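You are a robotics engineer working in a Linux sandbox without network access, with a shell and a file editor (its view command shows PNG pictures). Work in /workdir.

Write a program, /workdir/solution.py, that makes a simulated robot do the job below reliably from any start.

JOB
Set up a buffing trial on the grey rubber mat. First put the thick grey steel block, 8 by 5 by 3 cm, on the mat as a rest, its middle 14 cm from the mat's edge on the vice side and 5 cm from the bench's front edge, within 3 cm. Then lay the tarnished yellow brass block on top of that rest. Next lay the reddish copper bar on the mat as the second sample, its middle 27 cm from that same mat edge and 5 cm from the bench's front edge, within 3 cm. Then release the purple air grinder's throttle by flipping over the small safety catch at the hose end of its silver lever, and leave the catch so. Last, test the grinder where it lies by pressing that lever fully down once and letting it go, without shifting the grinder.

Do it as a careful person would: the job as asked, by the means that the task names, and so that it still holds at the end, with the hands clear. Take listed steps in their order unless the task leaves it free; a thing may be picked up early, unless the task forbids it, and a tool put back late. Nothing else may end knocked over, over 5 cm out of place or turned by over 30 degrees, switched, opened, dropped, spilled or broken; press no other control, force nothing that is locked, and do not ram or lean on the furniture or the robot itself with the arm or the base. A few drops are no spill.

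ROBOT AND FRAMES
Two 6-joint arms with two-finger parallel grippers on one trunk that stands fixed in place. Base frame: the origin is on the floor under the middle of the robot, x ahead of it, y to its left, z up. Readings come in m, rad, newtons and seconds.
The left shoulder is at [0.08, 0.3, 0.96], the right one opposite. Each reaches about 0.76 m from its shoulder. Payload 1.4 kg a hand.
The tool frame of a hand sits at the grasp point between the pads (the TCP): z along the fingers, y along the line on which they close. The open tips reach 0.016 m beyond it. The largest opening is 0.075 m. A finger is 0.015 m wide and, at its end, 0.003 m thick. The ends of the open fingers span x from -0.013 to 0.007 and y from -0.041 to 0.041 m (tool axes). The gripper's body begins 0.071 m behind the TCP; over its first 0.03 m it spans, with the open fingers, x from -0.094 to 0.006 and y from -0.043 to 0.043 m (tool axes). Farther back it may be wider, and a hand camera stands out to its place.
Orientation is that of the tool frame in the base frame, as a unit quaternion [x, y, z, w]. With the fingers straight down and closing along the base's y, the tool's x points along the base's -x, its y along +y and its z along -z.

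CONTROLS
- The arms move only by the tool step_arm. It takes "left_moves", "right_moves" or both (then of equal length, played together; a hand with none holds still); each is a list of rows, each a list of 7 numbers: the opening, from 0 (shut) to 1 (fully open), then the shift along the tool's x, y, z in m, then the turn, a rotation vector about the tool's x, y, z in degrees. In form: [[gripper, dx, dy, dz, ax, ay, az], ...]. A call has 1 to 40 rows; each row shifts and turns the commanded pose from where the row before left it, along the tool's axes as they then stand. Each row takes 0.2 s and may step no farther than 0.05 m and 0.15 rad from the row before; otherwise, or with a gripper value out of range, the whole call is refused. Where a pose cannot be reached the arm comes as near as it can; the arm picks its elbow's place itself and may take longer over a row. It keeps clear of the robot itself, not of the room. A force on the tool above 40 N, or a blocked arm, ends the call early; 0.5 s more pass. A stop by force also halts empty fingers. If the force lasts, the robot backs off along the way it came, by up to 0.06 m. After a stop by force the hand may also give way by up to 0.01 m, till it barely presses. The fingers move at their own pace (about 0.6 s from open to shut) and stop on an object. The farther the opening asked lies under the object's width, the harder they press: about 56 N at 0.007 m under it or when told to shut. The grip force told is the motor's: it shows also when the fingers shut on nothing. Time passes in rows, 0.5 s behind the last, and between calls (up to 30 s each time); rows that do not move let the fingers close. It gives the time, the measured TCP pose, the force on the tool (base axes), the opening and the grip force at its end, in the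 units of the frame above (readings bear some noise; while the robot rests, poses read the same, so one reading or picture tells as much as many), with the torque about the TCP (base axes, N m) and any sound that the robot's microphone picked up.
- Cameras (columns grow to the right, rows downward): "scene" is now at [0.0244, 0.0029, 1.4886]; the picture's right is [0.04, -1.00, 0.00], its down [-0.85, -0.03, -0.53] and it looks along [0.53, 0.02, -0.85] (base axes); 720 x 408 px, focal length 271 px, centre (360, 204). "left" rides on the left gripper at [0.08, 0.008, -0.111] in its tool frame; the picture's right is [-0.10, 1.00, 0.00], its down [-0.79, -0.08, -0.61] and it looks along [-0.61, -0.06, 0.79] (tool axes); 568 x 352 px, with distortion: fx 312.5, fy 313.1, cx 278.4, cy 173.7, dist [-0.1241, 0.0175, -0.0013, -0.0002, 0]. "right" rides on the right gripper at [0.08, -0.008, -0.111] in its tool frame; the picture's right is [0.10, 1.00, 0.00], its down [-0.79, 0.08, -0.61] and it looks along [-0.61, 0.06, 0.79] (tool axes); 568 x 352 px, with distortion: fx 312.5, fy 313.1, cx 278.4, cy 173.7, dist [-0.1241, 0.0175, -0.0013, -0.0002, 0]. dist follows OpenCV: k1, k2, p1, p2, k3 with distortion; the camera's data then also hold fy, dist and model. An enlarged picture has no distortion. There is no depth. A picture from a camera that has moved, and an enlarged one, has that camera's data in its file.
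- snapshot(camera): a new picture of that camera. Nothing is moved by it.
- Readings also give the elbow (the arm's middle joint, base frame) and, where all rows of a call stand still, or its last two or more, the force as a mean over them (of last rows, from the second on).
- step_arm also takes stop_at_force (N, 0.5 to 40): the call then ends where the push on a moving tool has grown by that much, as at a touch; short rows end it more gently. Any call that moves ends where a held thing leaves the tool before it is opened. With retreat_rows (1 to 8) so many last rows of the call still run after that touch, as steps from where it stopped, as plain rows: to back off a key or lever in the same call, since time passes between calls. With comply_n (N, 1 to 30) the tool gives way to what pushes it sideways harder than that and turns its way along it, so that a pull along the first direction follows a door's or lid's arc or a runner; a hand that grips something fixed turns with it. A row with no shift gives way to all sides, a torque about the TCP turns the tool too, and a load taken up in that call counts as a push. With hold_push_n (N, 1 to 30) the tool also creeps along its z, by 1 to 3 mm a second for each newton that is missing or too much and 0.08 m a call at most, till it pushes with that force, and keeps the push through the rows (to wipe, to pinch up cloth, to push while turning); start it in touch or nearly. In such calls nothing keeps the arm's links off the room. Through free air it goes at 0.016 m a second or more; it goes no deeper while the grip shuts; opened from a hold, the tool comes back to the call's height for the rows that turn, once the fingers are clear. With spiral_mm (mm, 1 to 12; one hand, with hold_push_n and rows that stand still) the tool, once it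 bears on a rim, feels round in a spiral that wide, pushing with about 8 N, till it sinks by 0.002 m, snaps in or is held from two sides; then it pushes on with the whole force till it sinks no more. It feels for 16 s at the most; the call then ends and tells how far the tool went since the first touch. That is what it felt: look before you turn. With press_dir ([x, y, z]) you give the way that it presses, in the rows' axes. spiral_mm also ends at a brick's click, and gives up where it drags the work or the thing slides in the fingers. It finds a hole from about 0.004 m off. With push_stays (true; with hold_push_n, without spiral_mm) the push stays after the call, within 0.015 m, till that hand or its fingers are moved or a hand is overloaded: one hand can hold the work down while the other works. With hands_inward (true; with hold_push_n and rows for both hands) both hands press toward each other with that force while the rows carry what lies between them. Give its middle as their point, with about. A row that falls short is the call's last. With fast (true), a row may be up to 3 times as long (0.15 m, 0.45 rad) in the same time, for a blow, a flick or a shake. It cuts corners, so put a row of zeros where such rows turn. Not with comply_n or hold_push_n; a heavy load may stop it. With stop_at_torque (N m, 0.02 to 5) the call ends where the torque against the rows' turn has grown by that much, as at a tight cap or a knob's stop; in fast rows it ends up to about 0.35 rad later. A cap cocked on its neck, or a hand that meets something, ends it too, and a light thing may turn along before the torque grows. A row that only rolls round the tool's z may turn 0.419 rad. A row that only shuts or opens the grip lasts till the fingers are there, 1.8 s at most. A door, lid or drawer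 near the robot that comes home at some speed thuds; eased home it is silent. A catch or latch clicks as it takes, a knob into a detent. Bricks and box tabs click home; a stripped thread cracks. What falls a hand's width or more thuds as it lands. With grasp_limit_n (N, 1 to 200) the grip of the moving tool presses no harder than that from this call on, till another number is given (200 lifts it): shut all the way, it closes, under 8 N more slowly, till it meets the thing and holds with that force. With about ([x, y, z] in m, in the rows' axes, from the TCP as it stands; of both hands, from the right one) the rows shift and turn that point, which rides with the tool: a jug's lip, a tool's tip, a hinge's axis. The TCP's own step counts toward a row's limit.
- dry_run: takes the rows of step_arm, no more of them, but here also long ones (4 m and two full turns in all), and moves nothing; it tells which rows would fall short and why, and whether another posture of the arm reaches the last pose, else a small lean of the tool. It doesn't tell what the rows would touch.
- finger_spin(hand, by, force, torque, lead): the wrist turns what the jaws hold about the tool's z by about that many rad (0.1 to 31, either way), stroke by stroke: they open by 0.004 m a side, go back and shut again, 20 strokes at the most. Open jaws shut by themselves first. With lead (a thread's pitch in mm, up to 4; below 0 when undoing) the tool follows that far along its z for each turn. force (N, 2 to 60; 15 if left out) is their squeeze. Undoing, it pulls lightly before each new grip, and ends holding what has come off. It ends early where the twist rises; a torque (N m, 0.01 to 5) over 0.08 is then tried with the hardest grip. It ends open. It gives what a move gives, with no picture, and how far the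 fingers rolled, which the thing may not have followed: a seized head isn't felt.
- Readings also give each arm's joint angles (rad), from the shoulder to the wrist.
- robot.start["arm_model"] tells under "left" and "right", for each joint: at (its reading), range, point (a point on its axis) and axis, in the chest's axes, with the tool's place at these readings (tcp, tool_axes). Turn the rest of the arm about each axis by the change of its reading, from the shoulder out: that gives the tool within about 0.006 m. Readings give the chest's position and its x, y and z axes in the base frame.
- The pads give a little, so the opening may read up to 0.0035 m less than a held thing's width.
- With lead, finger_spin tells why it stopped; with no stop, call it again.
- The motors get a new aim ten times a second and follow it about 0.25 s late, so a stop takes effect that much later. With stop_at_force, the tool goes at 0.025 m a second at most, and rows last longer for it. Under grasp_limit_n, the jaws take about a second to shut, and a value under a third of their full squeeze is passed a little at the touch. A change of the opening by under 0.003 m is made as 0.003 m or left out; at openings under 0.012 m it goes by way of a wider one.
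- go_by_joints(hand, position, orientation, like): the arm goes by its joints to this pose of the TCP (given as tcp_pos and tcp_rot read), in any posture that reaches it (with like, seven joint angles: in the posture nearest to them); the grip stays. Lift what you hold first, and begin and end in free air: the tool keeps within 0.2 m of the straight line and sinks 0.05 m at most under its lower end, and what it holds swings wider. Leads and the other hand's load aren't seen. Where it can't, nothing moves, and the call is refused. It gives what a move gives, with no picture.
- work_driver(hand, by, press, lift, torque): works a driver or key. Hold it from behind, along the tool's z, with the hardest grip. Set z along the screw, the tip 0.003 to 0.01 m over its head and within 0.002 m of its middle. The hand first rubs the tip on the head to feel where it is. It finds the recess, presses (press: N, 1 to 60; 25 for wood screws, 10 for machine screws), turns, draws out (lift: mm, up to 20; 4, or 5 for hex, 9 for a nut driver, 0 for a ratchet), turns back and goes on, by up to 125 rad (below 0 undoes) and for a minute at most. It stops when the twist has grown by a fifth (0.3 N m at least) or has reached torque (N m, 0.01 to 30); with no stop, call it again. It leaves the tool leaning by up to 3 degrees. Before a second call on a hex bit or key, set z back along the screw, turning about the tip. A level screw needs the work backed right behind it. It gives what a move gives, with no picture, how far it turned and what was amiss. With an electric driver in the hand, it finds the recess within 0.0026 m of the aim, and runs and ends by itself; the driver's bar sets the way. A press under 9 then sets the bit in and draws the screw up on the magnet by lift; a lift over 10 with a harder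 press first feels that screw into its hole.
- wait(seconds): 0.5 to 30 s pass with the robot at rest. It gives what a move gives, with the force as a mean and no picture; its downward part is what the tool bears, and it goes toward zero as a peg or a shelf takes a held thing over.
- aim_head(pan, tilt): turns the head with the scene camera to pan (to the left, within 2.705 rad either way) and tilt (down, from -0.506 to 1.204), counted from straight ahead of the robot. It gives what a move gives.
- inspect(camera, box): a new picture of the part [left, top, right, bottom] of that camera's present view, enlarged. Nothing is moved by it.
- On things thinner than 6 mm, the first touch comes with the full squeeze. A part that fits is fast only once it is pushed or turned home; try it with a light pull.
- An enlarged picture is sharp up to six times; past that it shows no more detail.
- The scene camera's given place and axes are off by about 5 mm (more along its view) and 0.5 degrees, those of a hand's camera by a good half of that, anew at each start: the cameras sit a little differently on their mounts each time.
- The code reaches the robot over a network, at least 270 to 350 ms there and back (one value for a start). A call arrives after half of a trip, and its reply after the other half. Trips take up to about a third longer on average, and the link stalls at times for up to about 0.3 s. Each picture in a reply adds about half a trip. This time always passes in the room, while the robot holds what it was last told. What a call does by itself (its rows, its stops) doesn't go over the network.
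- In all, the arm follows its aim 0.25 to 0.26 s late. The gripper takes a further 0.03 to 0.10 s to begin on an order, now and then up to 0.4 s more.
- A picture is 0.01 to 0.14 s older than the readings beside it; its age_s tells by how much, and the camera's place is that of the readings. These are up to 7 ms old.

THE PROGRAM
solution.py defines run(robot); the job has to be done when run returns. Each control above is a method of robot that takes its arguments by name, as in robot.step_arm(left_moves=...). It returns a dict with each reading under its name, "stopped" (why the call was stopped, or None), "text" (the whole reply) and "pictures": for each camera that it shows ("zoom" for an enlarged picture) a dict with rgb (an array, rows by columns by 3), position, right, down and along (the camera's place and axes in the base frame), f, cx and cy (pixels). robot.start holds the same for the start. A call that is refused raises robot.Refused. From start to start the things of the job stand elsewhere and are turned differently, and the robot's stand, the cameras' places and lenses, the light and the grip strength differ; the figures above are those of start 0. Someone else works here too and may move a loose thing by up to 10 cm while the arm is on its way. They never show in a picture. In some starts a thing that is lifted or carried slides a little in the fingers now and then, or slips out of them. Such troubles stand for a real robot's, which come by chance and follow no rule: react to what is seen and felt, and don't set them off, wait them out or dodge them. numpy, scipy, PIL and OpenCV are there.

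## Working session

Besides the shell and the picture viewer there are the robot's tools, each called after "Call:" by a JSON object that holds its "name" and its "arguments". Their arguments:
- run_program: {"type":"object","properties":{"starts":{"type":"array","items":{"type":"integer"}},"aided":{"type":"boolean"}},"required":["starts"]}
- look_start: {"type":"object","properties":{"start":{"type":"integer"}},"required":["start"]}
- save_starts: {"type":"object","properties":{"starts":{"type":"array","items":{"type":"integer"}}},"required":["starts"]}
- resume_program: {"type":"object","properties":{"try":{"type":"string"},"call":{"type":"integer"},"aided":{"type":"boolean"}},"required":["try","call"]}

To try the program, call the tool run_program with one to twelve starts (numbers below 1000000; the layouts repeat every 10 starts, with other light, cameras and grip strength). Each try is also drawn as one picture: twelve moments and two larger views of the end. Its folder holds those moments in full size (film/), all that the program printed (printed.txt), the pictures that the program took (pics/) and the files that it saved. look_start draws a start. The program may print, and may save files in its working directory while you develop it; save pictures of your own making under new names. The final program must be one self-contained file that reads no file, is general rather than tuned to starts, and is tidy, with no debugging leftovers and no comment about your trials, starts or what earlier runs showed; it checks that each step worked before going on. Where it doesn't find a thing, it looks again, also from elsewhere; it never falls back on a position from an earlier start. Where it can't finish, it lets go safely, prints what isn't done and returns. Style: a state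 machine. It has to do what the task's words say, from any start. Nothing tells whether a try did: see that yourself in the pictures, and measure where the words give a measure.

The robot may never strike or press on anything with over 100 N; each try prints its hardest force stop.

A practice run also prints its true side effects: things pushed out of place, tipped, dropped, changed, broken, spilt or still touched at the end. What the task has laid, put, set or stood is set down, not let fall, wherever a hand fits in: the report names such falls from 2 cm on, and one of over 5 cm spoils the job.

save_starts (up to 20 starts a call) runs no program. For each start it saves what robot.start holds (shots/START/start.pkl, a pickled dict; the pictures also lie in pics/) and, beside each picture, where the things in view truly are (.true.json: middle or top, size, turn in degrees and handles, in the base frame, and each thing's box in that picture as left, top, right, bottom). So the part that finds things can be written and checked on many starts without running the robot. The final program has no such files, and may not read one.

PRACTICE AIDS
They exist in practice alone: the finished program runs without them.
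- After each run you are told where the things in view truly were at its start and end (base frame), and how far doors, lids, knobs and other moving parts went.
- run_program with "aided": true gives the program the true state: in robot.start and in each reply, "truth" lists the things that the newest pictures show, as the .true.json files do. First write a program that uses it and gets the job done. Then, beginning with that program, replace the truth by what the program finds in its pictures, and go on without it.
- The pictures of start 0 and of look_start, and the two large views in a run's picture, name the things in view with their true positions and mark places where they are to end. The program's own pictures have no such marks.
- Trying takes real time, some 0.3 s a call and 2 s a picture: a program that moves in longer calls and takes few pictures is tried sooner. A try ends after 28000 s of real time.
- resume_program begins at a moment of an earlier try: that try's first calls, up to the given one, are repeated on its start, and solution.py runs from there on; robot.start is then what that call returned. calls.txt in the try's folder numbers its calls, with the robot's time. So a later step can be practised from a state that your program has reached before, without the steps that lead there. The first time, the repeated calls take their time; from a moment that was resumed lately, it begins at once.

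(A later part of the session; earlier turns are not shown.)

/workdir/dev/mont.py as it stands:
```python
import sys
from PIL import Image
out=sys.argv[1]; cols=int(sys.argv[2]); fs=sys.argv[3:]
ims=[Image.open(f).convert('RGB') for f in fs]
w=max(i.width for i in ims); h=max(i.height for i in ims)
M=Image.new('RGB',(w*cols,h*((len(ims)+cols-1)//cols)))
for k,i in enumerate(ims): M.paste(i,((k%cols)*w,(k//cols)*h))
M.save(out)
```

Call:
{"name": "run_program", "arguments": {"starts": [20,21,22,23,24,25,26,27,28,29], "aided": true}}

```text
start 20: the program crashed; ended at 15 s after 6 calls; force stops 0; side effects: none; picture: runs/006_start20/film.png
truly, at the start (base frame, m): rough steel block middle [0.453, 0.228, 0.895], turned -55.0 degrees; rubber bench mat top [0.475, -0.16, 0.888], turned -90.0 degrees; tarnished brass block middle [0.605, 0.217, 0.89], turned 121.0 degrees; tarnished copper bar middle [0.508, 0.307, 0.888], turned 0.0 degrees; throttle lever middle [0.551, 0.001, 0.942], turned to -0.0 degrees (shut 0.0, open 10.0); vice handle middle [0.274, 0.438, 0.933], turned to -39.4 degrees (shut 0.0, open 360.0); vice jaw middle [0.368, 0.438, 0.955], slid to -0.0004 (shut -0.036, open 0.07); vice tommy bar middle [0.271, 0.48, 0.882], slid to -0.0 (shut 0.0, open 0.132); air hose coupler middle [0.53, -0.097, 0.908], turned -12.0 degrees; fine buffing disc middle [0.585, 0.157, 0.909], turned -12.0 degrees; coupler locking sleeve middle [0.534, -0.076, 0.908], slid to -0.0 (shut 0.0, open 0.005); grinder spindle middle [0.581, 0.136, 0.909], turned to 0.0 degrees (shut 0.0, open 360.0); rubber bench mat middle [0.631, -0.244, 0.884], turned -91.0 degrees; lamp power switch middle [0.379, 0.0, 0.767], turned to 14.0 degrees (shut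 -14.0, open 14.0); air die grinder middle [0.552, 0.007, 0.912], turned -12.0 degrees; stainless rag can middle [0.7, 0.34, 0.971], turned -90.0 degrees
truly, at the end (base frame, m): rough steel block middle [0.453, 0.228, 0.895], turned -55.0 degrees; rubber bench mat top [0.475, -0.16, 0.888], turned -90.0 degrees; tarnished brass block middle [0.605, 0.217, 0.89], turned 121.0 degrees; tarnished copper bar middle [0.508, 0.307, 0.888], turned 0.0 degrees; throttle lever middle [0.551, 0.001, 0.942], turned to -0.0 degrees (shut 0.0, open 10.0); vice handle middle [0.274, 0.438, 0.933], turned to -39.4 degrees (shut 0.0, open 360.0); vice tommy bar middle [0.271, 0.48, 0.882], slid to -0.0 (shut 0.0, open 0.132); aluminium workpiece middle [0.38, 0.435, 1.023], turned -90.0 degrees; vice jaw middle [0.368, 0.438, 0.955], slid to -0.0004 (shut -0.036, open 0.07)
truly, parts that move: throttle lever turns from 0 (shut) to 10 (open) degrees: -0 at the start, -0 to -0 on the way, -0 at the end; vice handle turns from 0 (shut) to 360 (open) degrees: -39.4 at the start, -39.4 to -39.4 on the way, -39.4 at the end; vice jaw slides from -36 (shut) to 70 (open) mm: -0.4 at the start, -0.4 to -0.4 on the way, -0.4 at the end; vice tommy bar slides from 0 (shut) to 132 (open) mm: -0 at the start, -0 to -0 on the way, -0 at the end; coupler locking sleeve slides from 0 (shut) to 5 (open) mm: -0 at the start, -0 to -0 on the way, -0 at the end; grinder spindle turns from 0 (shut) to 360 (open) degrees: 0 at the start, 0 to 0 on the way, 0 at the end; lamp power switch turns from -14 (shut) to 14 (open) degrees: 14 at the start, 14 to 14 on the way, 14 at the end
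  t   1.1 l set_opening<withdraw<run p [0.3061 0.2996 0.8851] lag [ 0.1 -0.2  0. ] [0. 0. 0.] F [0.  0.4 0. ] w 0.0297 0.0 
  t   6.2 l follow<withdraw<run p [0.1795 0.4706 1.0586] lag [-0.9 -1.3 -1.5] [-0.   0.3 -0.1] F [ 0.3 -0.4  0. ] w 0.0297 0.1 
  t   7.5 r set_opening<withdraw<run p [ 0.3073 -0.2982  0.8843] lag [0.1 0.1 0. ] [-0.  -0.   0.1] F [-0.5 -0.4  0.2] w 0.0304 0.0 
  t  12.5 r follow<withdraw<run p [ 0.1808 -0.4707  1.0597] lag [ 0.4  1.4 -0.4] [0.2 0.1 0.3] F [-0.5 -0.8  0.3] w 0.0304 0.0 
Traceback (most recent call last):
  File "solution.py", line 505, in run
    m=[t for t in r['truth'] if t['name']=='rubber bench mat' and 'centre' in t][0]['centre']
      ~~~~~~~~~~~~~~~~~~~~~~~~~~~~~~~~~~~~~~~~~~~~~~~~~~~~~~~~~~~~~~~~~~~~~~~~~~^^^
IndexError: list index out of range

start 21: the program crashed; ended at 17 s after 6 calls; force stops 0; side effects: none; picture: runs/006_start21/film.png
truly, at the start (base frame, m): rough steel block middle [0.488, 0.159, 0.895], turned -40.0 degrees; rubber bench mat top [0.525, -0.21, 0.888], turned -90.0 degrees; tarnished brass block middle [0.622, 0.182, 0.89], turned 45.0 degrees; tarnished copper bar middle [0.588, 0.26, 0.888], turned 0.0 degrees; throttle lever middle [0.601, -0.049, 0.942], turned to -0.0 degrees (shut 0.0, open 10.0); vice jaw middle [0.418, 0.388, 0.955], slid to -0.0004 (shut -0.036, open 0.07); vice handle middle [0.324, 0.388, 0.933], turned to -39.4 degrees (shut 0.0, open 360.0); air hose coupler middle [0.58, -0.147, 0.908], turned -12.0 degrees; coupler locking sleeve middle [0.584, -0.126, 0.908], slid to -0.0 (shut 0.0, open 0.005); fine buffing disc middle [0.635, 0.107, 0.909], turned -12.0 degrees; lamp power switch middle [0.429, -0.05, 0.767], turned to 14.0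 degrees (shut -14.0, open 14.0); grinder spindle middle [0.631, 0.086, 0.909], turned to 0.0 degrees (shut 0.0, open 360.0); rubber bench mat middle [0.681, -0.294, 0.884], turned -91.0 degrees; air die grinder middle [0.602, -0.043, 0.912], turned -12.0 degrees; steel bushing middle [0.725, 0.088, 0.888], turned -90.0 degrees; stainless rag can middle [0.75, 0.29, 0.971], turned -90.0 degrees
truly, at the end (base frame, m): rough steel block middle [0.488, 0.159, 0.895], turned -40.0 degrees; rubber bench mat top [0.525, -0.21, 0.888], turned -90.0 degrees; tarnished brass block middle [0.622, 0.182, 0.89], turned 45.0 degrees; tarnished copper bar middle [0.588, 0.26, 0.888], turned 0.0 degrees; throttle lever middle [0.601, -0.049, 0.942], turned to -0.0 degrees (shut 0.0, open 10.0); vice handle middle [0.324, 0.388, 0.933], turned to -39.4 degrees (shut 0.0, open 360.0); vice tommy bar middle [0.321, 0.43, 0.882], slid to -0.0 (shut 0.0, open 0.132); aluminium workpiece middle [0.43, 0.385, 1.023], turned -90.0 degrees; vice jaw middle [0.418, 0.388, 0.955], slid to -0.0004 (shut -0.036, open 0.07)
truly, parts that move: throttle lever turns from 0 (shut) to 10 (open) degrees: -0 at the start, -0 to -0 on the way, -0 at the end; vice jaw slides from -36 (shut) to 70 (open) mm: -0.4 at the start, -0.4 to -0.4 on the way, -0.4 at the end; vice handle turns from 0 (shut) to 360 (open) degrees: -39.4 at the start, -39.4 to -39.4 on the way, -39.4 at the end; coupler locking sleeve slides from 0 (shut) to 5 (open) mm: -0 at the start, -0 to -0 on the way, -0 at the end; lamp power switch turns from -14 (shut) to 14 (open) degrees: 14 at the start, 14 to 14 on the way, 14 at the end; grinder spindle turns from 0 (shut) to 360 (open) degrees: 0 at the start, 0 to 0 on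 the way, 0 at the end; vice tommy bar slides from 0 (shut) to 132 (open) mm: -0 at the start, -0 to -0 on the way, -0 at the end
  t   1.1 l set_opening<withdraw<run p [0.3897 0.2213 0.8932] lag [0.2 0.1 0. ] [0. 0. 0.] F [ 0.3 -0.9 -0.3] w 0.0296 0.0 
  t   7.3 l follow<withdraw<run p [0.181  0.472  1.0605] lag [0.4 0.3 0.5] [ 0.4 -0.3 -0.7] F [ 1.1 -0.6  0.8] w 0.0296 0.1 
  t   9.0 r set_opening<withdraw<run p [ 0.401  -0.2989  0.8899] lag [0.  0.1 0. ] [0. 0. 0.] F [ 0.  -0.1  0.8] w 0.0302 0.0 
  t  14.8 r follow<withdraw<run p [ 0.1782 -0.4691  1.0576] lag [-2.4  3.2 -2.4] [0.5 0.2 0. ] F [-1.8  0.6 -0.6] w 0.0302 0.1 
Traceback (most recent call last):
  File "solution.py", line 505, in run
    m=[t for t in r['truth'] if t['name']=='rubber bench mat' and 'centre' in t][0]['centre']
      ~~~~~~~~~~~~~~~~~~~~~~~~~~~~~~~~~~~~~~~~~~~~~~~~~~~~~~~~~~~~~~~~~~~~~~~~~~^^^
IndexError: list index out of range

start 22: the program crashed; ended at 17 s after 6 calls; force stops 0; side effects: none; picture: runs/006_start22/film.png
truly, at the start (base frame, m): rough steel block middle [0.511, 0.207, 0.895], turned -173.0 degrees; rubber bench mat top [0.525, -0.16, 0.888], turned -90.0 degrees; tarnished brass block middle [0.606, 0.208, 0.89], turned -180.0 degrees; tarnished copper bar middle [0.568, 0.281, 0.888], turned 0.0 degrees; throttle lever middle [0.601, 0.001, 0.942], turned to -0.0 degrees (shut 0.0, open 10.0); vice jaw middle [0.418, 0.438, 0.955], slid to -0.0004 (shut -0.036, open 0.07); vice handle middle [0.324, 0.438, 0.933], turned to -39.4 degrees (shut 0.0, open 360.0); vice tommy bar middle [0.321, 0.48, 0.882], slid to -0.0 (shut 0.0, open 0.132); aluminium workpiece middle [0.43, 0.435, 1.023], turned -90.0 degrees; air hose coupler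 middle [0.58, -0.097, 0.908], turned -12.0 degrees; fine buffing disc middle [0.635, 0.157, 0.909], turned -12.0 degrees; grinder spindle middle [0.631, 0.136, 0.909], turned to 0.0 degrees (shut 0.0, open 360.0); rubber bench mat middle [0.681, -0.244, 0.884], turned -91.0 degrees; coupler locking sleeve middle [0.584, -0.076, 0.908], slid to -0.0 (shut 0.0, open 0.005); lamp power switch middle [0.429, 0.0, 0.767], turned to 14.0 degrees (shut -14.0, open 14.0); air die grinder middle [0.602, 0.007, 0.912], turned -12.0 degrees
truly, at the end (base frame, m): rough steel block middle [0.511, 0.207, 0.895], turned -173.0 degrees; rubber bench mat top [0.525, -0.16, 0.888], turned -90.0 degrees; tarnished brass block middle [0.606, 0.208, 0.89], turned -180.0 degrees; tarnished copper bar middle [0.568, 0.281, 0.888], turned 0.0 degrees; throttle lever middle [0.601, 0.001, 0.942], turned to -0.0 degrees (shut 0.0, open 10.0); vice handle middle [0.324, 0.438, 0.933], turned to -39.4 degrees (shut 0.0, open 360.0); vice tommy bar middle [0.321, 0.48, 0.882], slid to -0.0 (shut 0.0, open 0.132); aluminium workpiece middle [0.43, 0.435, 1.023], turned -90.0 degrees; vice jaw middle [0.418, 0.438, 0.955], slid to -0.0004 (shut -0.036, open 0.07)
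truly, parts that move: throttle lever turns from 0 (shut) to 10 (open) degrees: -0 at the start, -0 to -0 on the way, -0 at the end; vice jaw slides from -36 (shut) to 70 (open) mm: -0.4 at the start, -0.4 to -0.4 on the way, -0.4 at the end; vice handle turns from 0 (shut) to 360 (open) degrees: -39.4 at the start, -39.4 to -39.4 on the way, -39.4 at the end; vice tommy bar slides from 0 (shut) to 132 (open) mm: -0 at the start, -0 to -0 on the way, -0 at the end; grinder spindle turns from 0 (shut) to 360 (open) degrees: 0 at the start, 0 to 0 on the way, 0 at the end; coupler locking sleeve slides from 0 (shut) to 5 (open) mm: -0 at the start, -0 to -0 on the way, -0 at the end; lamp power switch turns from -14 (shut) to 14 (open) degrees: 14 at the start, 14 to 14 on the way, 14 at the end
  t   1.4 l set_opening<withdraw<run p [0.3977 0.3018 0.8859] lag [0.  0.1 0. ] [0. 0. 0.] F [-0.3  1.1  0.3] w 0.0296 0.0 
  t   7.1 l follow<withdraw<run p [0.1792 0.4707 1.0585] lag [-1.2 -1.1 -1.6] [-0.2  0.4 -0.2] F [1.9 0.5 2.4] w 0.0296 0.0 
  t   8.6 r set_opening<withdraw<run p [ 0.3978 -0.301   0.885 ] lag [ 0.  -0.3  0.1] [ 0.   0.  -0.1] F [-0.2  0.3  0. ] w 0.0304 0.1 
  t  14.4 r follow<withdraw<run p [ 0.1797 -0.4691  1.0592] lag [-0.7  3.1 -0.9] [-0.   0.2  0.2] F [-0.1  0.5  0.5] w 0.0304 0.0 
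Traceback (most recent call last):
  File "solution.py", line 505, in run
    m=[t for t in r['truth'] if t['name']=='rubber bench mat' and 'centre' in t][0]['centre']
      ~~~~~~~~~~~~~~~~~~~~~~~~~~~~~~~~~~~~~~~~~~~~~~~~~~~~~~~~~~~~~~~~~~~~~~~~~~^^^
IndexError: list index out of range

start 23: the program crashed; ended at 16 s after 6 calls; force stops 0; side effects: none; picture: runs/006_start23/film.png
truly, at the start (base frame, m): rough steel block middle [0.491, 0.155, 0.895], turned 34.0 degrees; rubber bench mat top [0.525, -0.21, 0.888], turned -90.0 degrees; tarnished brass block middle [0.618, 0.163, 0.89], turned 36.0 degrees; tarnished copper bar middle [0.529, 0.266, 0.888], turned 0.0 degrees; throttle lever middle [0.601, -0.049, 0.942], turned to -0.0 degrees (shut 0.0, open 10.0); vice jaw middle [0.418, 0.388, 0.955], slid to -0.0004 (shut -0.036, open 0.07); vice handle middle [0.324, 0.388, 0.933], turned to -39.4 degrees (shut 0.0, open 360.0); vice tommy bar middle [0.321, 0.43, 0.882], slid to -0.0 (shut 0.0, open 0.132); air hose coupler middle [0.58, -0.147, 0.908], turned -12.0 degrees; coupler locking sleeve middle [0.584, -0.126, 0.908], slid to -0.0 (shut 0.0, open 0.005); fine buffing disc middle [0.635, 0.107, 0.909], turned -12.0 degrees; lamp power switch middle [0.429, -0.05, 0.767], turned to 14.0 degrees (shut -14.0, open 14.0); grinder spindle middle [0.631, 0.086, 0.909], turned to 0.0 degrees (shut 0.0, open 360.0); rubber bench mat middle [0.681, -0.294, 0.884], turned -91.0 degrees; air die grinder middle [0.602, -0.043, 0.912], turned -12.0 degrees; steel bushing middle [0.725, 0.088, 0.888], turned -90.0 degrees
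truly, at the end (base frame, m): rough steel block middle [0.491, 0.155, 0.895], turned 34.0 degrees; rubber bench mat top [0.525, -0.21, 0.888], turned -90.0 degrees; tarnished brass block middle [0.618, 0.163, 0.89], turned 36.0 degrees; tarnished copper bar middle [0.529, 0.266, 0.888], turned 0.0 degrees; throttle lever middle [0.601, -0.049, 0.942], turned to -0.0 degrees (shut 0.0, open 10.0); vice handle middle [0.324, 0.388, 0.933], turned to -39.4 degrees (shut 0.0, open 360.0); vice tommy bar middle [0.321, 0.43, 0.882], slid to -0.0 (shut 0.0, open 0.132); aluminium workpiece middle [0.43, 0.385, 1.023], turned -90.0 degrees; vice jaw middle [0.418, 0.388, 0.955], slid to -0.0004 (shut -0.036, open 0.07)
truly, parts that move: throttle lever turns from 0 (shut) to 10 (open) degrees: -0 at the start, -0 to -0 on the way, -0 at the end; vice jaw slides from -36 (shut) to 70 (open) mm: -0.4 at the start, -0.4 to -0.4 on the way, -0.4 at the end; vice handle turns from 0 (shut) to 360 (open) degrees: -39.4 at the start, -39.4 to -39.4 on the way, -39.4 at the end; vice tommy bar slides from 0 (shut) to 132 (open) mm: -0 at the start, -0 to -0 on the way, -0 at the end; coupler locking sleeve slides from 0 (shut) to 5 (open) mm: -0 at the start, -0 to -0 on the way, -0 at the end; lamp power switch turns from -14 (shut) to 14 (open) degrees: 14 at the start, 14 to 14 on the way, 14 at the end; grinder spindle turns from 0 (shut) to 360 (open) degrees: 0 at the start, 0 to 0 on the way, 0 at the end
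  t   1.1 l set_opening<withdraw<run p [0.3876 0.2247 0.8851] lag [0.1 0.3 0. ] [ 0.  -0.1  0.1] F [-1.2  0.8  0.1] w 0.0306 0.0 
  t   7.3 l follow<withdraw<run p [0.1765 0.4714 1.058 ] lag [-4.1 -0.8 -1.9] [-0.4  0.3  0. ] F [ 2.  -1.9 -1.7] w 0.0306 0.1 
  t   8.5 r set_opening<withdraw<run p [ 0.3972 -0.2991  0.8845] lag [0.  0.3 0. ] [0. 0. 0.] F [ 0.   0.7 -0.2] w 0.0298 0.0 
  t  14.1 r follow<withdraw<run p [ 0.18   -0.4692  1.059 ] lag [-0.6  2.6 -0.9] [ 0.2  0.3 -0. ] F [ 0.8  3.2 -3. ] w 0.0298 0.0 
Traceback (most recent call last):
  File "solution.py", line 505, in run
    m=[t for t in r['truth'] if t['name']=='rubber bench mat' and 'centre' in t][0]['centre']
      ~~~~~~~~~~~~~~~~~~~~~~~~~~~~~~~~~~~~~~~~~~~~~~~~~~~~~~~~~~~~~~~~~~~~~~~~~~^^^
IndexError: list index out of range

start 24: the program crashed; ended at 15 s after 6 calls; force stops 0; side effects: none; picture: runs/006_start24/film.png
truly, at the start (base frame, m): rough steel block middle [0.424, 0.205, 0.895], turned 96.0 degrees; rubber bench mat top [0.475, -0.16, 0.888], turned -90.0 degrees; tarnished brass block middle [0.519, 0.216, 0.89], turned -33.0 degrees; tarnished copper bar middle [0.544, 0.318, 0.888], turned 0.0 degrees; throttle lever middle [0.551, 0.001, 0.942], turned to -0.0 degrees (shut 0.0, open 10.0); vice handle middle [0.274, 0.438, 0.933], turned to -39.4 degrees (shut 0.0, open 360.0); vice jaw middle [0.368, 0.438, 0.955], slid to -0.0004 (shut -0.036, open 0.07); vice tommy bar middle [0.271, 0.48, 0.882], slid to -0.0 (shut 0.0, open 0.132); air hose coupler middle [0.53, -0.097, 0.908], turned -12.0 degrees; fine buffing disc middle [0.585, 0.157, 0.909], turned -12.0 degrees; grinder spindle middle [0.581, 0.136, 0.909], turned to 0.0 degrees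 (shut 0.0, open 360.0); coupler locking sleeve middle [0.534, -0.076, 0.908], slid to -0.0 (shut 0.0, open 0.005); rubber bench mat middle [0.631, -0.244, 0.884], turned -91.0 degrees; lamp power switch middle [0.379, 0.0, 0.767], turned to 14.0 degrees (shut -14.0, open 14.0); air die grinder middle [0.552, 0.007, 0.912], turned -12.0 degrees; stainless rag can middle [0.7, 0.34, 0.971], turned -90.0 degrees
truly, at the end (base frame, m): rough steel block middle [0.424, 0.205, 0.895], turned 96.0 degrees; rubber bench mat top [0.475, -0.16, 0.888], turned -90.0 degrees; tarnished brass block middle [0.519, 0.216, 0.89], turned -33.0 degrees; tarnished copper bar middle [0.544, 0.318, 0.888], turned 0.0 degrees; throttle lever middle [0.551, 0.001, 0.942], turned to -0.0 degrees (shut 0.0, open 10.0); vice handle middle [0.274, 0.438, 0.933], turned to -39.4 degrees (shut 0.0, open 360.0); vice tommy bar middle [0.271, 0.48, 0.882], slid to -0.0 (shut 0.0, open 0.132); aluminium workpiece middle [0.38, 0.435, 1.023], turned -90.0 degrees; vice jaw middle [0.368, 0.438, 0.955], slid to -0.0004 (shut -0.036, open 0.07)
truly, parts that move: throttle lever turns from 0 (shut) to 10 (open) degrees: -0 at the start, -0 to -0 on the way, -0 at the end; vice handle turns from 0 (shut) to 360 (open) degrees: -39.4 at the start, -39.4 to -39.4 on the way, -39.4 at the end; vice jaw slides from -36 (shut) to 70 (open) mm: -0.4 at the start, -0.4 to -0.4 on the way, -0.4 at the end; vice tommy bar slides from 0 (shut) to 132 (open) mm: -0 at the start, -0 to -0 on the way, -0 at the end; grinder spindle turns from 0 (shut) to 360 (open) degrees: 0 at the start, 0 to 0 on the way, 0 at the end; coupler locking sleeve slides from 0 (shut) to 5 (open) mm: -0 at the start, -0 to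 -0 on the way, -0 at the end; lamp power switch turns from -14 (shut) to 14 (open) degrees: 14 at the start, 14 to 14 on the way, 14 at the end
  t   1.3 l set_opening<withdraw<run p [0.3057 0.2991 0.8848] lag [ 0.  -0.5  0. ] [ 0.   0.  -0.1] F [-0.1  0.1  0.3] w 0.0295 0.0 
  t   6.3 l follow<withdraw<run p [0.1809 0.4694 1.0581] lag [ 0.2 -2.5 -1.7] [-0.   0.1 -0.2] F [-0.5 -3.2 -3.9] w 0.0295 0.0 
  t   7.5 r set_opening<withdraw<run p [ 0.3065 -0.3025  0.8845] lag [0. 0. 0.] [0. 0. 0.] F [0.4 0.  0.2] w 0.0295 0.1 
  t  12.7 r follow<withdraw<run p [ 0.179  -0.4696  1.059 ] lag [-1.7  2.5 -0.8] [0.1 0.4 0.2] F [-1.8  1.4 -3.4] w 0.0295 0.0 
Traceback (most recent call last):
  File "solution.py", line 505, in run
    m=[t for t in r['truth'] if t['name']=='rubber bench mat' and 'centre' in t][0]['centre']
      ~~~~~~~~~~~~~~~~~~~~~~~~~~~~~~~~~~~~~~~~~~~~~~~~~~~~~~~~~~~~~~~~~~~~~~~~~~^^^
IndexError: list index out of range

start 25: the program crashed; ended at 12 s after 5 calls; force stops 0; side effects: none; picture: runs/006_start25/film.png
truly, at the start (base frame, m): rough steel block middle [0.54, 0.121, 0.895], turned -142.0 degrees; rubber bench mat top [0.575, -0.26, 0.888], turned -90.0 degrees; tarnished brass block middle [0.645, 0.107, 0.89], turned -25.0 degrees; tarnished copper bar middle [0.578, 0.218, 0.888], turned 0.0 degrees; throttle safety catch middle [0.643, -0.137, 0.948], turned to -0.0 degrees (shut 0.0, open 65.0); throttle lever middle [0.651, -0.099, 0.942], turned to -0.0 degrees (shut 0.0, open 10.0); vice handle middle [0.374, 0.338, 0.933], turned to -39.4 degrees (shut 0.0, open 360.0); vice tommy bar middle [0.371, 0.38, 0.882], slid to -0.0 (shut 0.0, open 0.132); lamp power switch middle [0.479, -0.1, 0.767], turned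 to 14.0 degrees (shut -14.0, open 14.0); air hose coupler middle [0.63, -0.197, 0.908], turned -12.0 degrees; coupler locking sleeve middle [0.634, -0.176, 0.908], slid to -0.0 (shut 0.0, open 0.005); vice jaw middle [0.468, 0.338, 0.955], slid to -0.0004 (shut -0.036, open 0.07); aluminium workpiece middle [0.48, 0.335, 1.023], turned -90.0 degrees; rubber bench mat middle [0.731, -0.344, 0.884], turned -91.0 degrees; air die grinder middle [0.652, -0.093, 0.912], turned -12.0 degrees; grinder spindle middle [0.681, 0.036, 0.909], turned to 0.0 degrees (shut 0.0, open 360.0)
truly, at the end (base frame, m): rough steel block middle [0.54, 0.121, 0.895], turned -142.0 degrees; rubber bench mat top [0.575, -0.26, 0.888], turned -90.0 degrees; tarnished brass block middle [0.645, 0.107, 0.89], turned -25.0 degrees; tarnished copper bar middle [0.578, 0.218, 0.888], turned 0.0 degrees; throttle safety catch middle [0.643, -0.137, 0.948], turned to -0.0 degrees (shut 0.0, open 65.0); throttle lever middle [0.651, -0.099, 0.942], turned to -0.0 degrees (shut 0.0, open 10.0); vice handle middle [0.374, 0.338, 0.933], turned to -39.4 degrees (shut 0.0, open 360.0); vice tommy bar middle [0.371, 0.38, 0.882], slid to -0.0 (shut 0.0, open 0.132); aluminium workpiece middle [0.48, 0.335, 1.023], turned -90.0 degrees; vice jaw middle [0.468, 0.338, 0.955], slid to -0.0004 (shut -0.036, open 0.07)
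truly, parts that move: throttle safety catch turns from 0 (shut) to 65 (open) degrees: -0 at the start, -0 to -0 on the way, -0 at the end; throttle lever turns from 0 (shut) to 10 (open) degrees: -0 at the start, -0 to -0 on the way, -0 at the end; vice handle turns from 0 (shut) to 360 (open) degrees: -39.4 at the start, -39.4 to -39.4 on the way, -39.4 at the end; vice tommy bar slides from 0 (shut) to 132 (open) mm: -0 at the start, -0 to -0 on the way, -0 at the end; lamp power switch turns from -14 (shut) to 14 (open) degrees: 14 at the start, 14 to 14 on the way, 14 at the end; coupler locking sleeve slides from 0 (shut) to 5 (open) mm: -0 at the start, -0 to -0 on the way, -0 at the end; vice jaw slides from -36 (shut) to 70 (open) mm: -0.4 at the start, -0.4 to -0.4 on the way, -0.4 at the end; grinder spindle turns from 0 (shut) to 360 (open) degrees: 0 at the start, 0 to 0 on the way, 0 at the end
  t   2.7 l follow<withdraw<run p [0.1819 0.4712 1.0595] lag [ 1.3 -1.  -0.5] [-0.3 -0.  -0.8] F [2.1 1.3 2.8] w 0.0749 0.2 
  t   4.1 r set_opening<withdraw<run p [ 0.398  -0.3002  0.8844] lag [0.  0.1 0. ] [-0.1 -0.   0.1] F [0.7 0.  0. ] w 0.0304 0.1 
  t   9.7 r follow<withdraw<run p [ 0.1797 -0.4701  1.0589] lag [-0.9  1.7 -1.1] [0.2 0.2 0.4] F [0.9 2.3 0.1] w 0.0304 0.2 
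Traceback (most recent call last):
  File "solution.py", line 505, in run
    m=[t for t in r['truth'] if t['name']=='rubber bench mat' and 'centre' in t][0]['centre']
      ~~~~~~~~~~~~~~~~~~~~~~~~~~~~~~~~~~~~~~~~~~~~~~~~~~~~~~~~~~~~~~~~~~~~~~~~~~^^^
IndexError: list index out of range

start 26: the program crashed; ended at 17 s after 6 calls; force stops 0; side effects: none; picture: runs/006_start26/film.png
truly, at the start (base frame, m): rough steel block middle [0.498, 0.153, 0.895], turned -85.0 degrees; rubber bench mat top [0.525, -0.21, 0.888], turned -90.0 degrees; tarnished brass block middle [0.582, 0.153, 0.89], turned -8.0 degrees; tarnished copper bar middle [0.564, 0.261, 0.888], turned 0.0 degrees; throttle lever middle [0.601, -0.049, 0.942], turned to -0.0 degrees (shut 0.0, open 10.0); vice jaw middle [0.418, 0.388, 0.955], slid to -0.0004 (shut -0.036, open 0.07); vice handle middle [0.324, 0.388, 0.933], turned to -39.4 degrees (shut 0.0, open 360.0); air hose coupler middle [0.58, -0.147, 0.908], turned -12.0 degrees; coupler locking sleeve middle [0.584, -0.126, 0.908], slid to -0.0 (shut 0.0, open 0.005); fine buffing disc middle [0.635, 0.107, 0.909], turned -12.0 degrees; grinder spindle middle [0.631, 0.086, 0.909], turned to 0.0 degrees (shut 0.0, open 360.0); lamp power switch middle [0.429, -0.05, 0.767], turned to 14.0 degrees (shut -14.0, open 14.0); rubber bench mat middle [0.681, -0.294, 0.884], turned -91.0 degrees; air die grinder middle [0.602, -0.043, 0.912], turned -12.0 degrees; steel bushing middle [0.725, 0.088, 0.888], turned -90.0 degrees; stainless rag can middle [0.75, 0.29, 0.971], turned -90.0 degrees
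truly, at the end (base frame, m): rough steel block middle [0.498, 0.153, 0.895], turned -85.0 degrees; rubber bench mat top [0.525, -0.21, 0.888], turned -90.0 degrees; tarnished brass block middle [0.582, 0.153, 0.89], turned -8.0 degrees; tarnished copper bar middle [0.564, 0.261, 0.888], turned 0.0 degrees; throttle lever middle [0.601, -0.049, 0.942], turned to -0.0 degrees (shut 0.0, open 10.0); vice handle middle [0.324, 0.388, 0.933], turned to -39.4 degrees (shut 0.0, open 360.0); vice tommy bar middle [0.321, 0.43, 0.882], slid to -0.0 (shut 0.0, open 0.132); aluminium workpiece middle [0.43, 0.385, 1.023], turned -90.0 degrees; vice jaw middle [0.418, 0.388, 0.955], slid to -0.0004 (shut -0.036, open 0.07)
truly, parts that move: throttle lever turns from 0 (shut) to 10 (open) degrees: -0 at the start, -0 to -0 on the way, -0 at the end; vice jaw slides from -36 (shut) to 70 (open) mm: -0.4 at the start, -0.4 to -0.4 on the way, -0.4 at the end; vice handle turns from 0 (shut) to 360 (open) degrees: -39.4 at the start, -39.4 to -39.4 on the way, -39.4 at the end; coupler locking sleeve slides from 0 (shut) to 5 (open) mm: -0 at the start, -0 to -0 on the way, -0 at the end; grinder spindle turns from 0 (shut) to 360 (open) degrees: 0 at the start, 0 to 0 on the way, 0 at the end; lamp power switch turns from -14 (shut) to 14 (open) degrees: 14 at the start, 14 to 14 on the way, 14 at the end; vice tommy bar slides from 0 (shut) to 132 (open) mm: -0 at the start, -0 to -0 on the way, -0 at the end
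  t   1.3 l set_opening<withdraw<run p [0.3898 0.2239 0.8846] lag [0.1 0.2 0. ] [0. 0. 0.] F [ 0.5 -0.6  0.7] w 0.0295 0.0 
  t   7.6 l follow<withdraw<run p [0.182  0.4729 1.0613] lag [1.6 0.8 1.2] [ 0.4 -0.4 -0.6] F [ 1.2 -0.8  0. ] w 0.0295 0.0 
  t   9.0 r set_opening<withdraw<run p [ 0.399  -0.3035  0.8838] lag [ 0.1 -0.3  0. ] [0. 0. 0.] F [-0.3  0.3 -0.3] w 0.0302 0.1 
  t  14.8 r follow<withdraw<run p [ 0.1799 -0.4715  1.0613] lag [-0.5  0.4  1.2] [-0.4 -0.1  0.7] F [1.5 1.1 1.3] w 0.0302 0.1 
Traceback (most recent call last):
  File "solution.py", line 505, in run
    m=[t for t in r['truth'] if t['name']=='rubber bench mat' and 'centre' in t][0]['centre']
      ~~~~~~~~~~~~~~~~~~~~~~~~~~~~~~~~~~~~~~~~~~~~~~~~~~~~~~~~~~~~~~~~~~~~~~~~~~^^^
IndexError: list index out of range

start 27: the program crashed; ended at 15 s after 6 calls; force stops 0; side effects: none; picture: runs/006_start27/film.png
truly, at the start (base frame, m): rough steel block middle [0.452, 0.2, 0.895], turned -15.0 degrees; rubber bench mat top [0.475, -0.16, 0.888], turned -90.0 degrees; tarnished brass block middle [0.562, 0.218, 0.89], turned 98.0 degrees; tarnished copper bar middle [0.486, 0.315, 0.888], turned 0.0 degrees; throttle lever middle [0.551, 0.001, 0.942], turned to -0.0 degrees (shut 0.0, open 10.0); vice handle middle [0.274, 0.438, 0.933], turned to -39.4 degrees (shut 0.0, open 360.0); vice jaw middle [0.368, 0.438, 0.955], slid to -0.0004 (shut -0.036, open 0.07); vice tommy bar middle [0.271, 0.48, 0.882], slid to -0.0 (shut 0.0, open 0.132); air hose coupler middle [0.53, -0.097, 0.908], turned -12.0 degrees; fine buffing disc middle [0.585, 0.157, 0.909], turned -12.0 degrees; grinder spindle middle [0.581, 0.136, 0.909], turned to 0.0 degrees (shut 0.0,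 open 360.0); coupler locking sleeve middle [0.534, -0.076, 0.908], slid to -0.0 (shut 0.0, open 0.005); rubber bench mat middle [0.631, -0.244, 0.884], turned -91.0 degrees; lamp power switch middle [0.379, 0.0, 0.767], turned to 14.0 degrees (shut -14.0, open 14.0); air die grinder middle [0.552, 0.007, 0.912], turned -12.0 degrees; stainless rag can middle [0.7, 0.34, 0.971], turned -90.0 degrees
truly, at the end (base frame, m): rough steel block middle [0.452, 0.2, 0.895], turned -15.0 degrees; rubber bench mat top [0.475, -0.16, 0.888], turned -90.0 degrees; tarnished brass block middle [0.562, 0.218, 0.89], turned 98.0 degrees; tarnished copper bar middle [0.486, 0.315, 0.888], turned 0.0 degrees; throttle lever middle [0.551, 0.001, 0.942], turned to -0.0 degrees (shut 0.0, open 10.0); vice handle middle [0.274, 0.438, 0.933], turned to -39.4 degrees (shut 0.0, open 360.0); vice tommy bar middle [0.271, 0.48, 0.882], slid to -0.0 (shut 0.0, open 0.132); aluminium workpiece middle [0.38, 0.435, 1.023], turned -90.0 degrees; vice jaw middle [0.368, 0.438, 0.955], slid to -0.0004 (shut -0.036, open 0.07)
truly, parts that move: throttle lever turns from 0 (shut) to 10 (open) degrees: -0 at the start, -0 to -0 on the way, -0 at the end; vice handle turns from 0 (shut) to 360 (open) degrees: -39.4 at the start, -39.4 to -39.4 on the way, -39.4 at the end; vice jaw slides from -36 (shut) to 70 (open) mm: -0.4 at the start, -0.4 to -0.4 on the way, -0.4 at the end; vice tommy bar slides from 0 (shut) to 132 (open) mm: -0 at the start, -0 to -0 on the way, -0 at the end; grinder spindle turns from 0 (shut) to 360 (open) degrees: 0 at the start, 0 to 0 on the way, 0 at the end; coupler locking sleeve slides from 0 (shut) to 5 (open) mm: -0 at the start, -0 to -0 on the way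, -0 at the end; lamp power switch turns from -14 (shut) to 14 (open) degrees: 14 at the start, 14 to 14 on the way, 14 at the end
  t   1.1 l set_opening<withdraw<run p [0.308  0.3004 0.8854] lag [ 0.1 -0.5  0. ] [ 0.  -0.1 -0.1] F [ 1.1 -0.5  0.2] w 0.0295 0.1 
  t   6.2 l follow<withdraw<run p [0.179  0.4718 1.0587] lag [-1.5 -0.3 -1.3] [ 0.   0.3 -0.3] F [-0.7 -1.  -1.5] w 0.0295 0.1 
  t   7.6 r set_opening<withdraw<run p [ 0.306  -0.3011  0.8845] lag [ 0.  -0.3  0. ] [0. 0. 0.] F [ 0.1  0.3 -0.7] w 0.0302 0.1 
  t  12.7 r follow<withdraw<run p [ 0.1808 -0.4682  1.0604] lag [0.3 3.7 0.4] [-0.   0.3  0.4] F [-0.3  3.2 -4.8] w 0.0302 0.0 
Traceback (most recent call last):
  File "solution.py", line 505, in run
    m=[t for t in r['truth'] if t['name']=='rubber bench mat' and 'centre' in t][0]['centre']
      ~~~~~~~~~~~~~~~~~~~~~~~~~~~~~~~~~~~~~~~~~~~~~~~~~~~~~~~~~~~~~~~~~~~~~~~~~~^^^
IndexError: list index out of range

start 28: the program crashed; ended at 16 s after 6 calls; force stops 0; side effects: none; picture: runs/006_start28/film.png
truly, at the start (base frame, m): rough steel block middle [0.49, 0.217, 0.895], turned -100.0 degrees; rubber bench mat top [0.525, -0.16, 0.888], turned -90.0 degrees; tarnished brass block middle [0.587, 0.221, 0.89], turned -116.0 degrees; tarnished copper bar middle [0.618, 0.291, 0.888], turned 0.0 degrees; throttle lever middle [0.601, 0.001, 0.942], turned to -0.0 degrees (shut 0.0, open 10.0); vice jaw middle [0.418, 0.438, 0.955], slid to -0.0004 (shut -0.036, open 0.07); vice handle middle [0.324, 0.438, 0.933], turned to -39.4 degrees (shut 0.0, open 360.0); vice tommy bar middle [0.321, 0.48, 0.882], slid to -0.0 (shut 0.0, open 0.132); air hose coupler middle [0.58, -0.097, 0.908], turned -12.0 degrees; fine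 buffing disc middle [0.635, 0.157, 0.909], turned -12.0 degrees; grinder spindle middle [0.631, 0.136, 0.909], turned to 0.0 degrees (shut 0.0, open 360.0); rubber bench mat middle [0.681, -0.244, 0.884], turned -91.0 degrees; coupler locking sleeve middle [0.584, -0.076, 0.908], slid to -0.0 (shut 0.0, open 0.005); lamp power switch middle [0.429, 0.0, 0.767], turned to 14.0 degrees (shut -14.0, open 14.0); air die grinder middle [0.602, 0.007, 0.912], turned -12.0 degrees; stainless rag can middle [0.75, 0.34, 0.971], turned -90.0 degrees
truly, at the end (base frame, m): rough steel block middle [0.49, 0.217, 0.895], turned -100.0 degrees; rubber bench mat top [0.525, -0.16, 0.888], turned -90.0 degrees; tarnished brass block middle [0.587, 0.221, 0.89], turned -116.0 degrees; tarnished copper bar middle [0.618, 0.291, 0.888], turned 0.0 degrees; throttle lever middle [0.601, 0.001, 0.942], turned to -0.0 degrees (shut 0.0, open 10.0); vice handle middle [0.324, 0.438, 0.933], turned to -39.4 degrees (shut 0.0, open 360.0); vice tommy bar middle [0.321, 0.48, 0.882], slid to -0.0 (shut 0.0, open 0.132); aluminium workpiece middle [0.43, 0.435, 1.023], turned -90.0 degrees; vice jaw middle [0.418, 0.438, 0.955], slid to -0.0004 (shut -0.036, open 0.07)
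truly, parts that move: throttle lever turns from 0 (shut) to 10 (open) degrees: -0 at the start, -0 to -0 on the way, -0 at the end; vice jaw slides from -36 (shut) to 70 (open) mm: -0.4 at the start, -0.4 to -0.4 on the way, -0.4 at the end; vice handle turns from 0 (shut) to 360 (open) degrees: -39.4 at the start, -39.4 to -39.4 on the way, -39.4 at the end; vice tommy bar slides from 0 (shut) to 132 (open) mm: -0 at the start, -0 to -0 on the way, -0 at the end; grinder spindle turns from 0 (shut) to 360 (open) degrees: 0 at the start, 0 to 0 on the way, 0 at the end; coupler locking sleeve slides from 0 (shut) to 5 (open) mm: -0 at the start, -0 to -0 on the way, -0 at the end; lamp power switch turns from -14 (shut) to 14 (open) degrees: 14 at the start, 14 to 14 on the way, 14 at the end
  t   1.1 l set_opening<withdraw<run p [0.3966 0.3015 0.8857] lag [0.1 0.7 0.1] [-0.  -0.1  0.1] F [ 2.5 -0.3  0.9] w 0.0305 0.0 
  t   6.8 l follow<withdraw<run p [0.1781 0.4676 1.0578] lag [-2.3 -4.4 -2.1] [-0.3  0.5  0. ] F [-0.2 -1.6 -1.8] w 0.0305 0.0 
  t   8.2 r set_opening<withdraw<run p [ 0.3977 -0.3026  0.8845] lag [ 0.  -0.2  0. ] [0. 0. 0.] F [-0.2 -0.1 -0.3] w 0.0296 0.0 
  t  13.9 r follow<withdraw<run p [ 0.1805 -0.4714  1.06  ] lag [0.1 0.6 0.1] [0.1 0.2 0.3] F [-3.6  3.7 -5.7] w 0.0296 0.0 
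Traceback (most recent call last):
  File "solution.py", line 505, in run
    m=[t for t in r['truth'] if t['name']=='rubber bench mat' and 'centre' in t][0]['centre']
      ~~~~~~~~~~~~~~~~~~~~~~~~~~~~~~~~~~~~~~~~~~~~~~~~~~~~~~~~~~~~~~~~~~~~~~~~~~^^^
IndexError: list index out of range

start 29: the program crashed; ended at 16 s after 6 calls; force stops 0; side effects: none; picture: runs/006_start29/film.png
truly, at the start (base frame, m): rough steel block middle [0.486, 0.148, 0.895], turned 71.0 degrees; rubber bench mat top [0.525, -0.21, 0.888], turned -90.0 degrees; tarnished brass block middle [0.638, 0.162, 0.89], turned -15.0 degrees; throttle lever middle [0.601, -0.049, 0.942], turned to -0.0 degrees (shut 0.0, open 10.0); vice jaw middle [0.418, 0.388, 0.955], slid to -0.0004 (shut -0.036, open 0.07); vice handle middle [0.324, 0.388, 0.933], turned to -39.4 degrees (shut 0.0, open 360.0); vice tommy bar middle [0.321, 0.43, 0.882], slid to -0.0 (shut 0.0, open 0.132); air hose coupler middle [0.58, -0.147, 0.908], turned -12.0 degrees; coupler locking sleeve middle [0.584, -0.126, 0.908], slid to -0.0 (shut 0.0, open 0.005); fine buffing disc middle [0.635, 0.107, 0.909], turned -12.0 degrees; grinder spindle middle [0.631, 0.086, 0.909], turned to 0.0 degrees (shut 0.0, open 360.0); lamp power switch middle [0.429, -0.05, 0.767], turned to 14.0 degrees (shut -14.0, open 14.0); rubber bench mat middle [0.681, -0.294, 0.884], turned -91.0 degrees; air die grinder middle [0.602, -0.043, 0.912], turned -12.0 degrees; steel bushing middle [0.725, 0.088, 0.888], turned -90.0 degrees; stainless rag can middle [0.75, 0.29, 0.971], turned -90.0 degrees
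truly, at the end (base frame, m): rough steel block middle [0.486, 0.148, 0.895], turned 71.0 degrees; rubber bench mat top [0.525, -0.21, 0.888], turned -90.0 degrees; tarnished brass block middle [0.638, 0.162, 0.89], turned -15.0 degrees; tarnished copper bar middle [0.591, 0.27, 0.888], turned 0.0 degrees; throttle lever middle [0.601, -0.049, 0.942], turned to -0.0 degrees (shut 0.0, open 10.0); vice handle middle [0.324, 0.388, 0.933], turned to -39.4 degrees (shut 0.0, open 360.0); vice tommy bar middle [0.321, 0.43, 0.882], slid to -0.0 (shut 0.0, open 0.132); aluminium workpiece middle [0.43, 0.385, 1.023], turned -90.0 degrees; vice jaw middle [0.418, 0.388, 0.955], slid to -0.0004 (shut -0.036, open 0.07)
truly, parts that move: throttle lever turns from 0 (shut) to 10 (open) degrees: -0 at the start, -0 to -0 on the way, -0 at the end; vice jaw slides from -36 (shut) to 70 (open) mm: -0.4 at the start, -0.4 to -0.4 on the way, -0.4 at the end; vice handle turns from 0 (shut) to 360 (open) degrees: -39.4 at the start, -39.4 to -39.4 on the way, -39.4 at the end; vice tommy bar slides from 0 (shut) to 132 (open) mm: -0 at the start, -0 to -0 on the way, -0 at the end; coupler locking sleeve slides from 0 (shut) to 5 (open) mm: -0 at the start, -0 to -0 on the way, -0 at the end; grinder spindle turns from 0 (shut) to 360 (open) degrees: 0 at the start, 0 to 0 on the way, 0 at the end; lamp power switch turns from -14 (shut) to 14 (open) degrees: 14 at the start, 14 to 14 on the way, 14 at the end
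  t   1.3 l set_opening<withdraw<run p [0.3869 0.2221 0.8852] lag [0.1 0.1 0. ] [0.  0.  0.1] F [-0.5  0.9  0.4] w 0.0304 0.1 
  t   7.5 l follow<withdraw<run p [0.1763 0.4704 1.0595] lag [-4.4 -1.7 -0.3] [-0.4  0.3  0.4] F [ 0.  -1.4 -2.1] w 0.0304 0.0 
  t   8.8 r set_opening<withdraw<run p [ 0.3983 -0.3034  0.8843] lag [ 0.  -0.4  0. ] [ 0.  -0.  -0.1] F [ 0.  -0.8 -0.8] w 0.0304 0.0 
  t  14.4 r follow<withdraw<run p [ 0.1801 -0.4693  1.0603] lag [-0.6  2.6  0.5] [-0.4  0.4  0.5] F [ 0.8  1.5 -0.7] w 0.0304 0.1 
Traceback (most recent call last):
  File "solution.py", line 505, in run
    m=[t for t in r['truth'] if t['name']=='rubber bench mat' and 'centre' in t][0]['centre']
      ~~~~~~~~~~~~~~~~~~~~~~~~~~~~~~~~~~~~~~~~~~~~~~~~~~~~~~~~~~~~~~~~~~~~~~~~~~^^^
IndexError: list index out of range
```

```bash
cd /workdir; ls runs/006_start20/pics; python3 dev/mont.py /tmp/a.png 2 runs/006_start20/pics/00[1-9]_scene.png runs/006_start25/pics/00[1-9]_scene.png
```

```text
000_left.json
000_left.png
000_right.json
000_right.png
000_scene.json
000_scene.png
008_scene.json
008_scene.png
```

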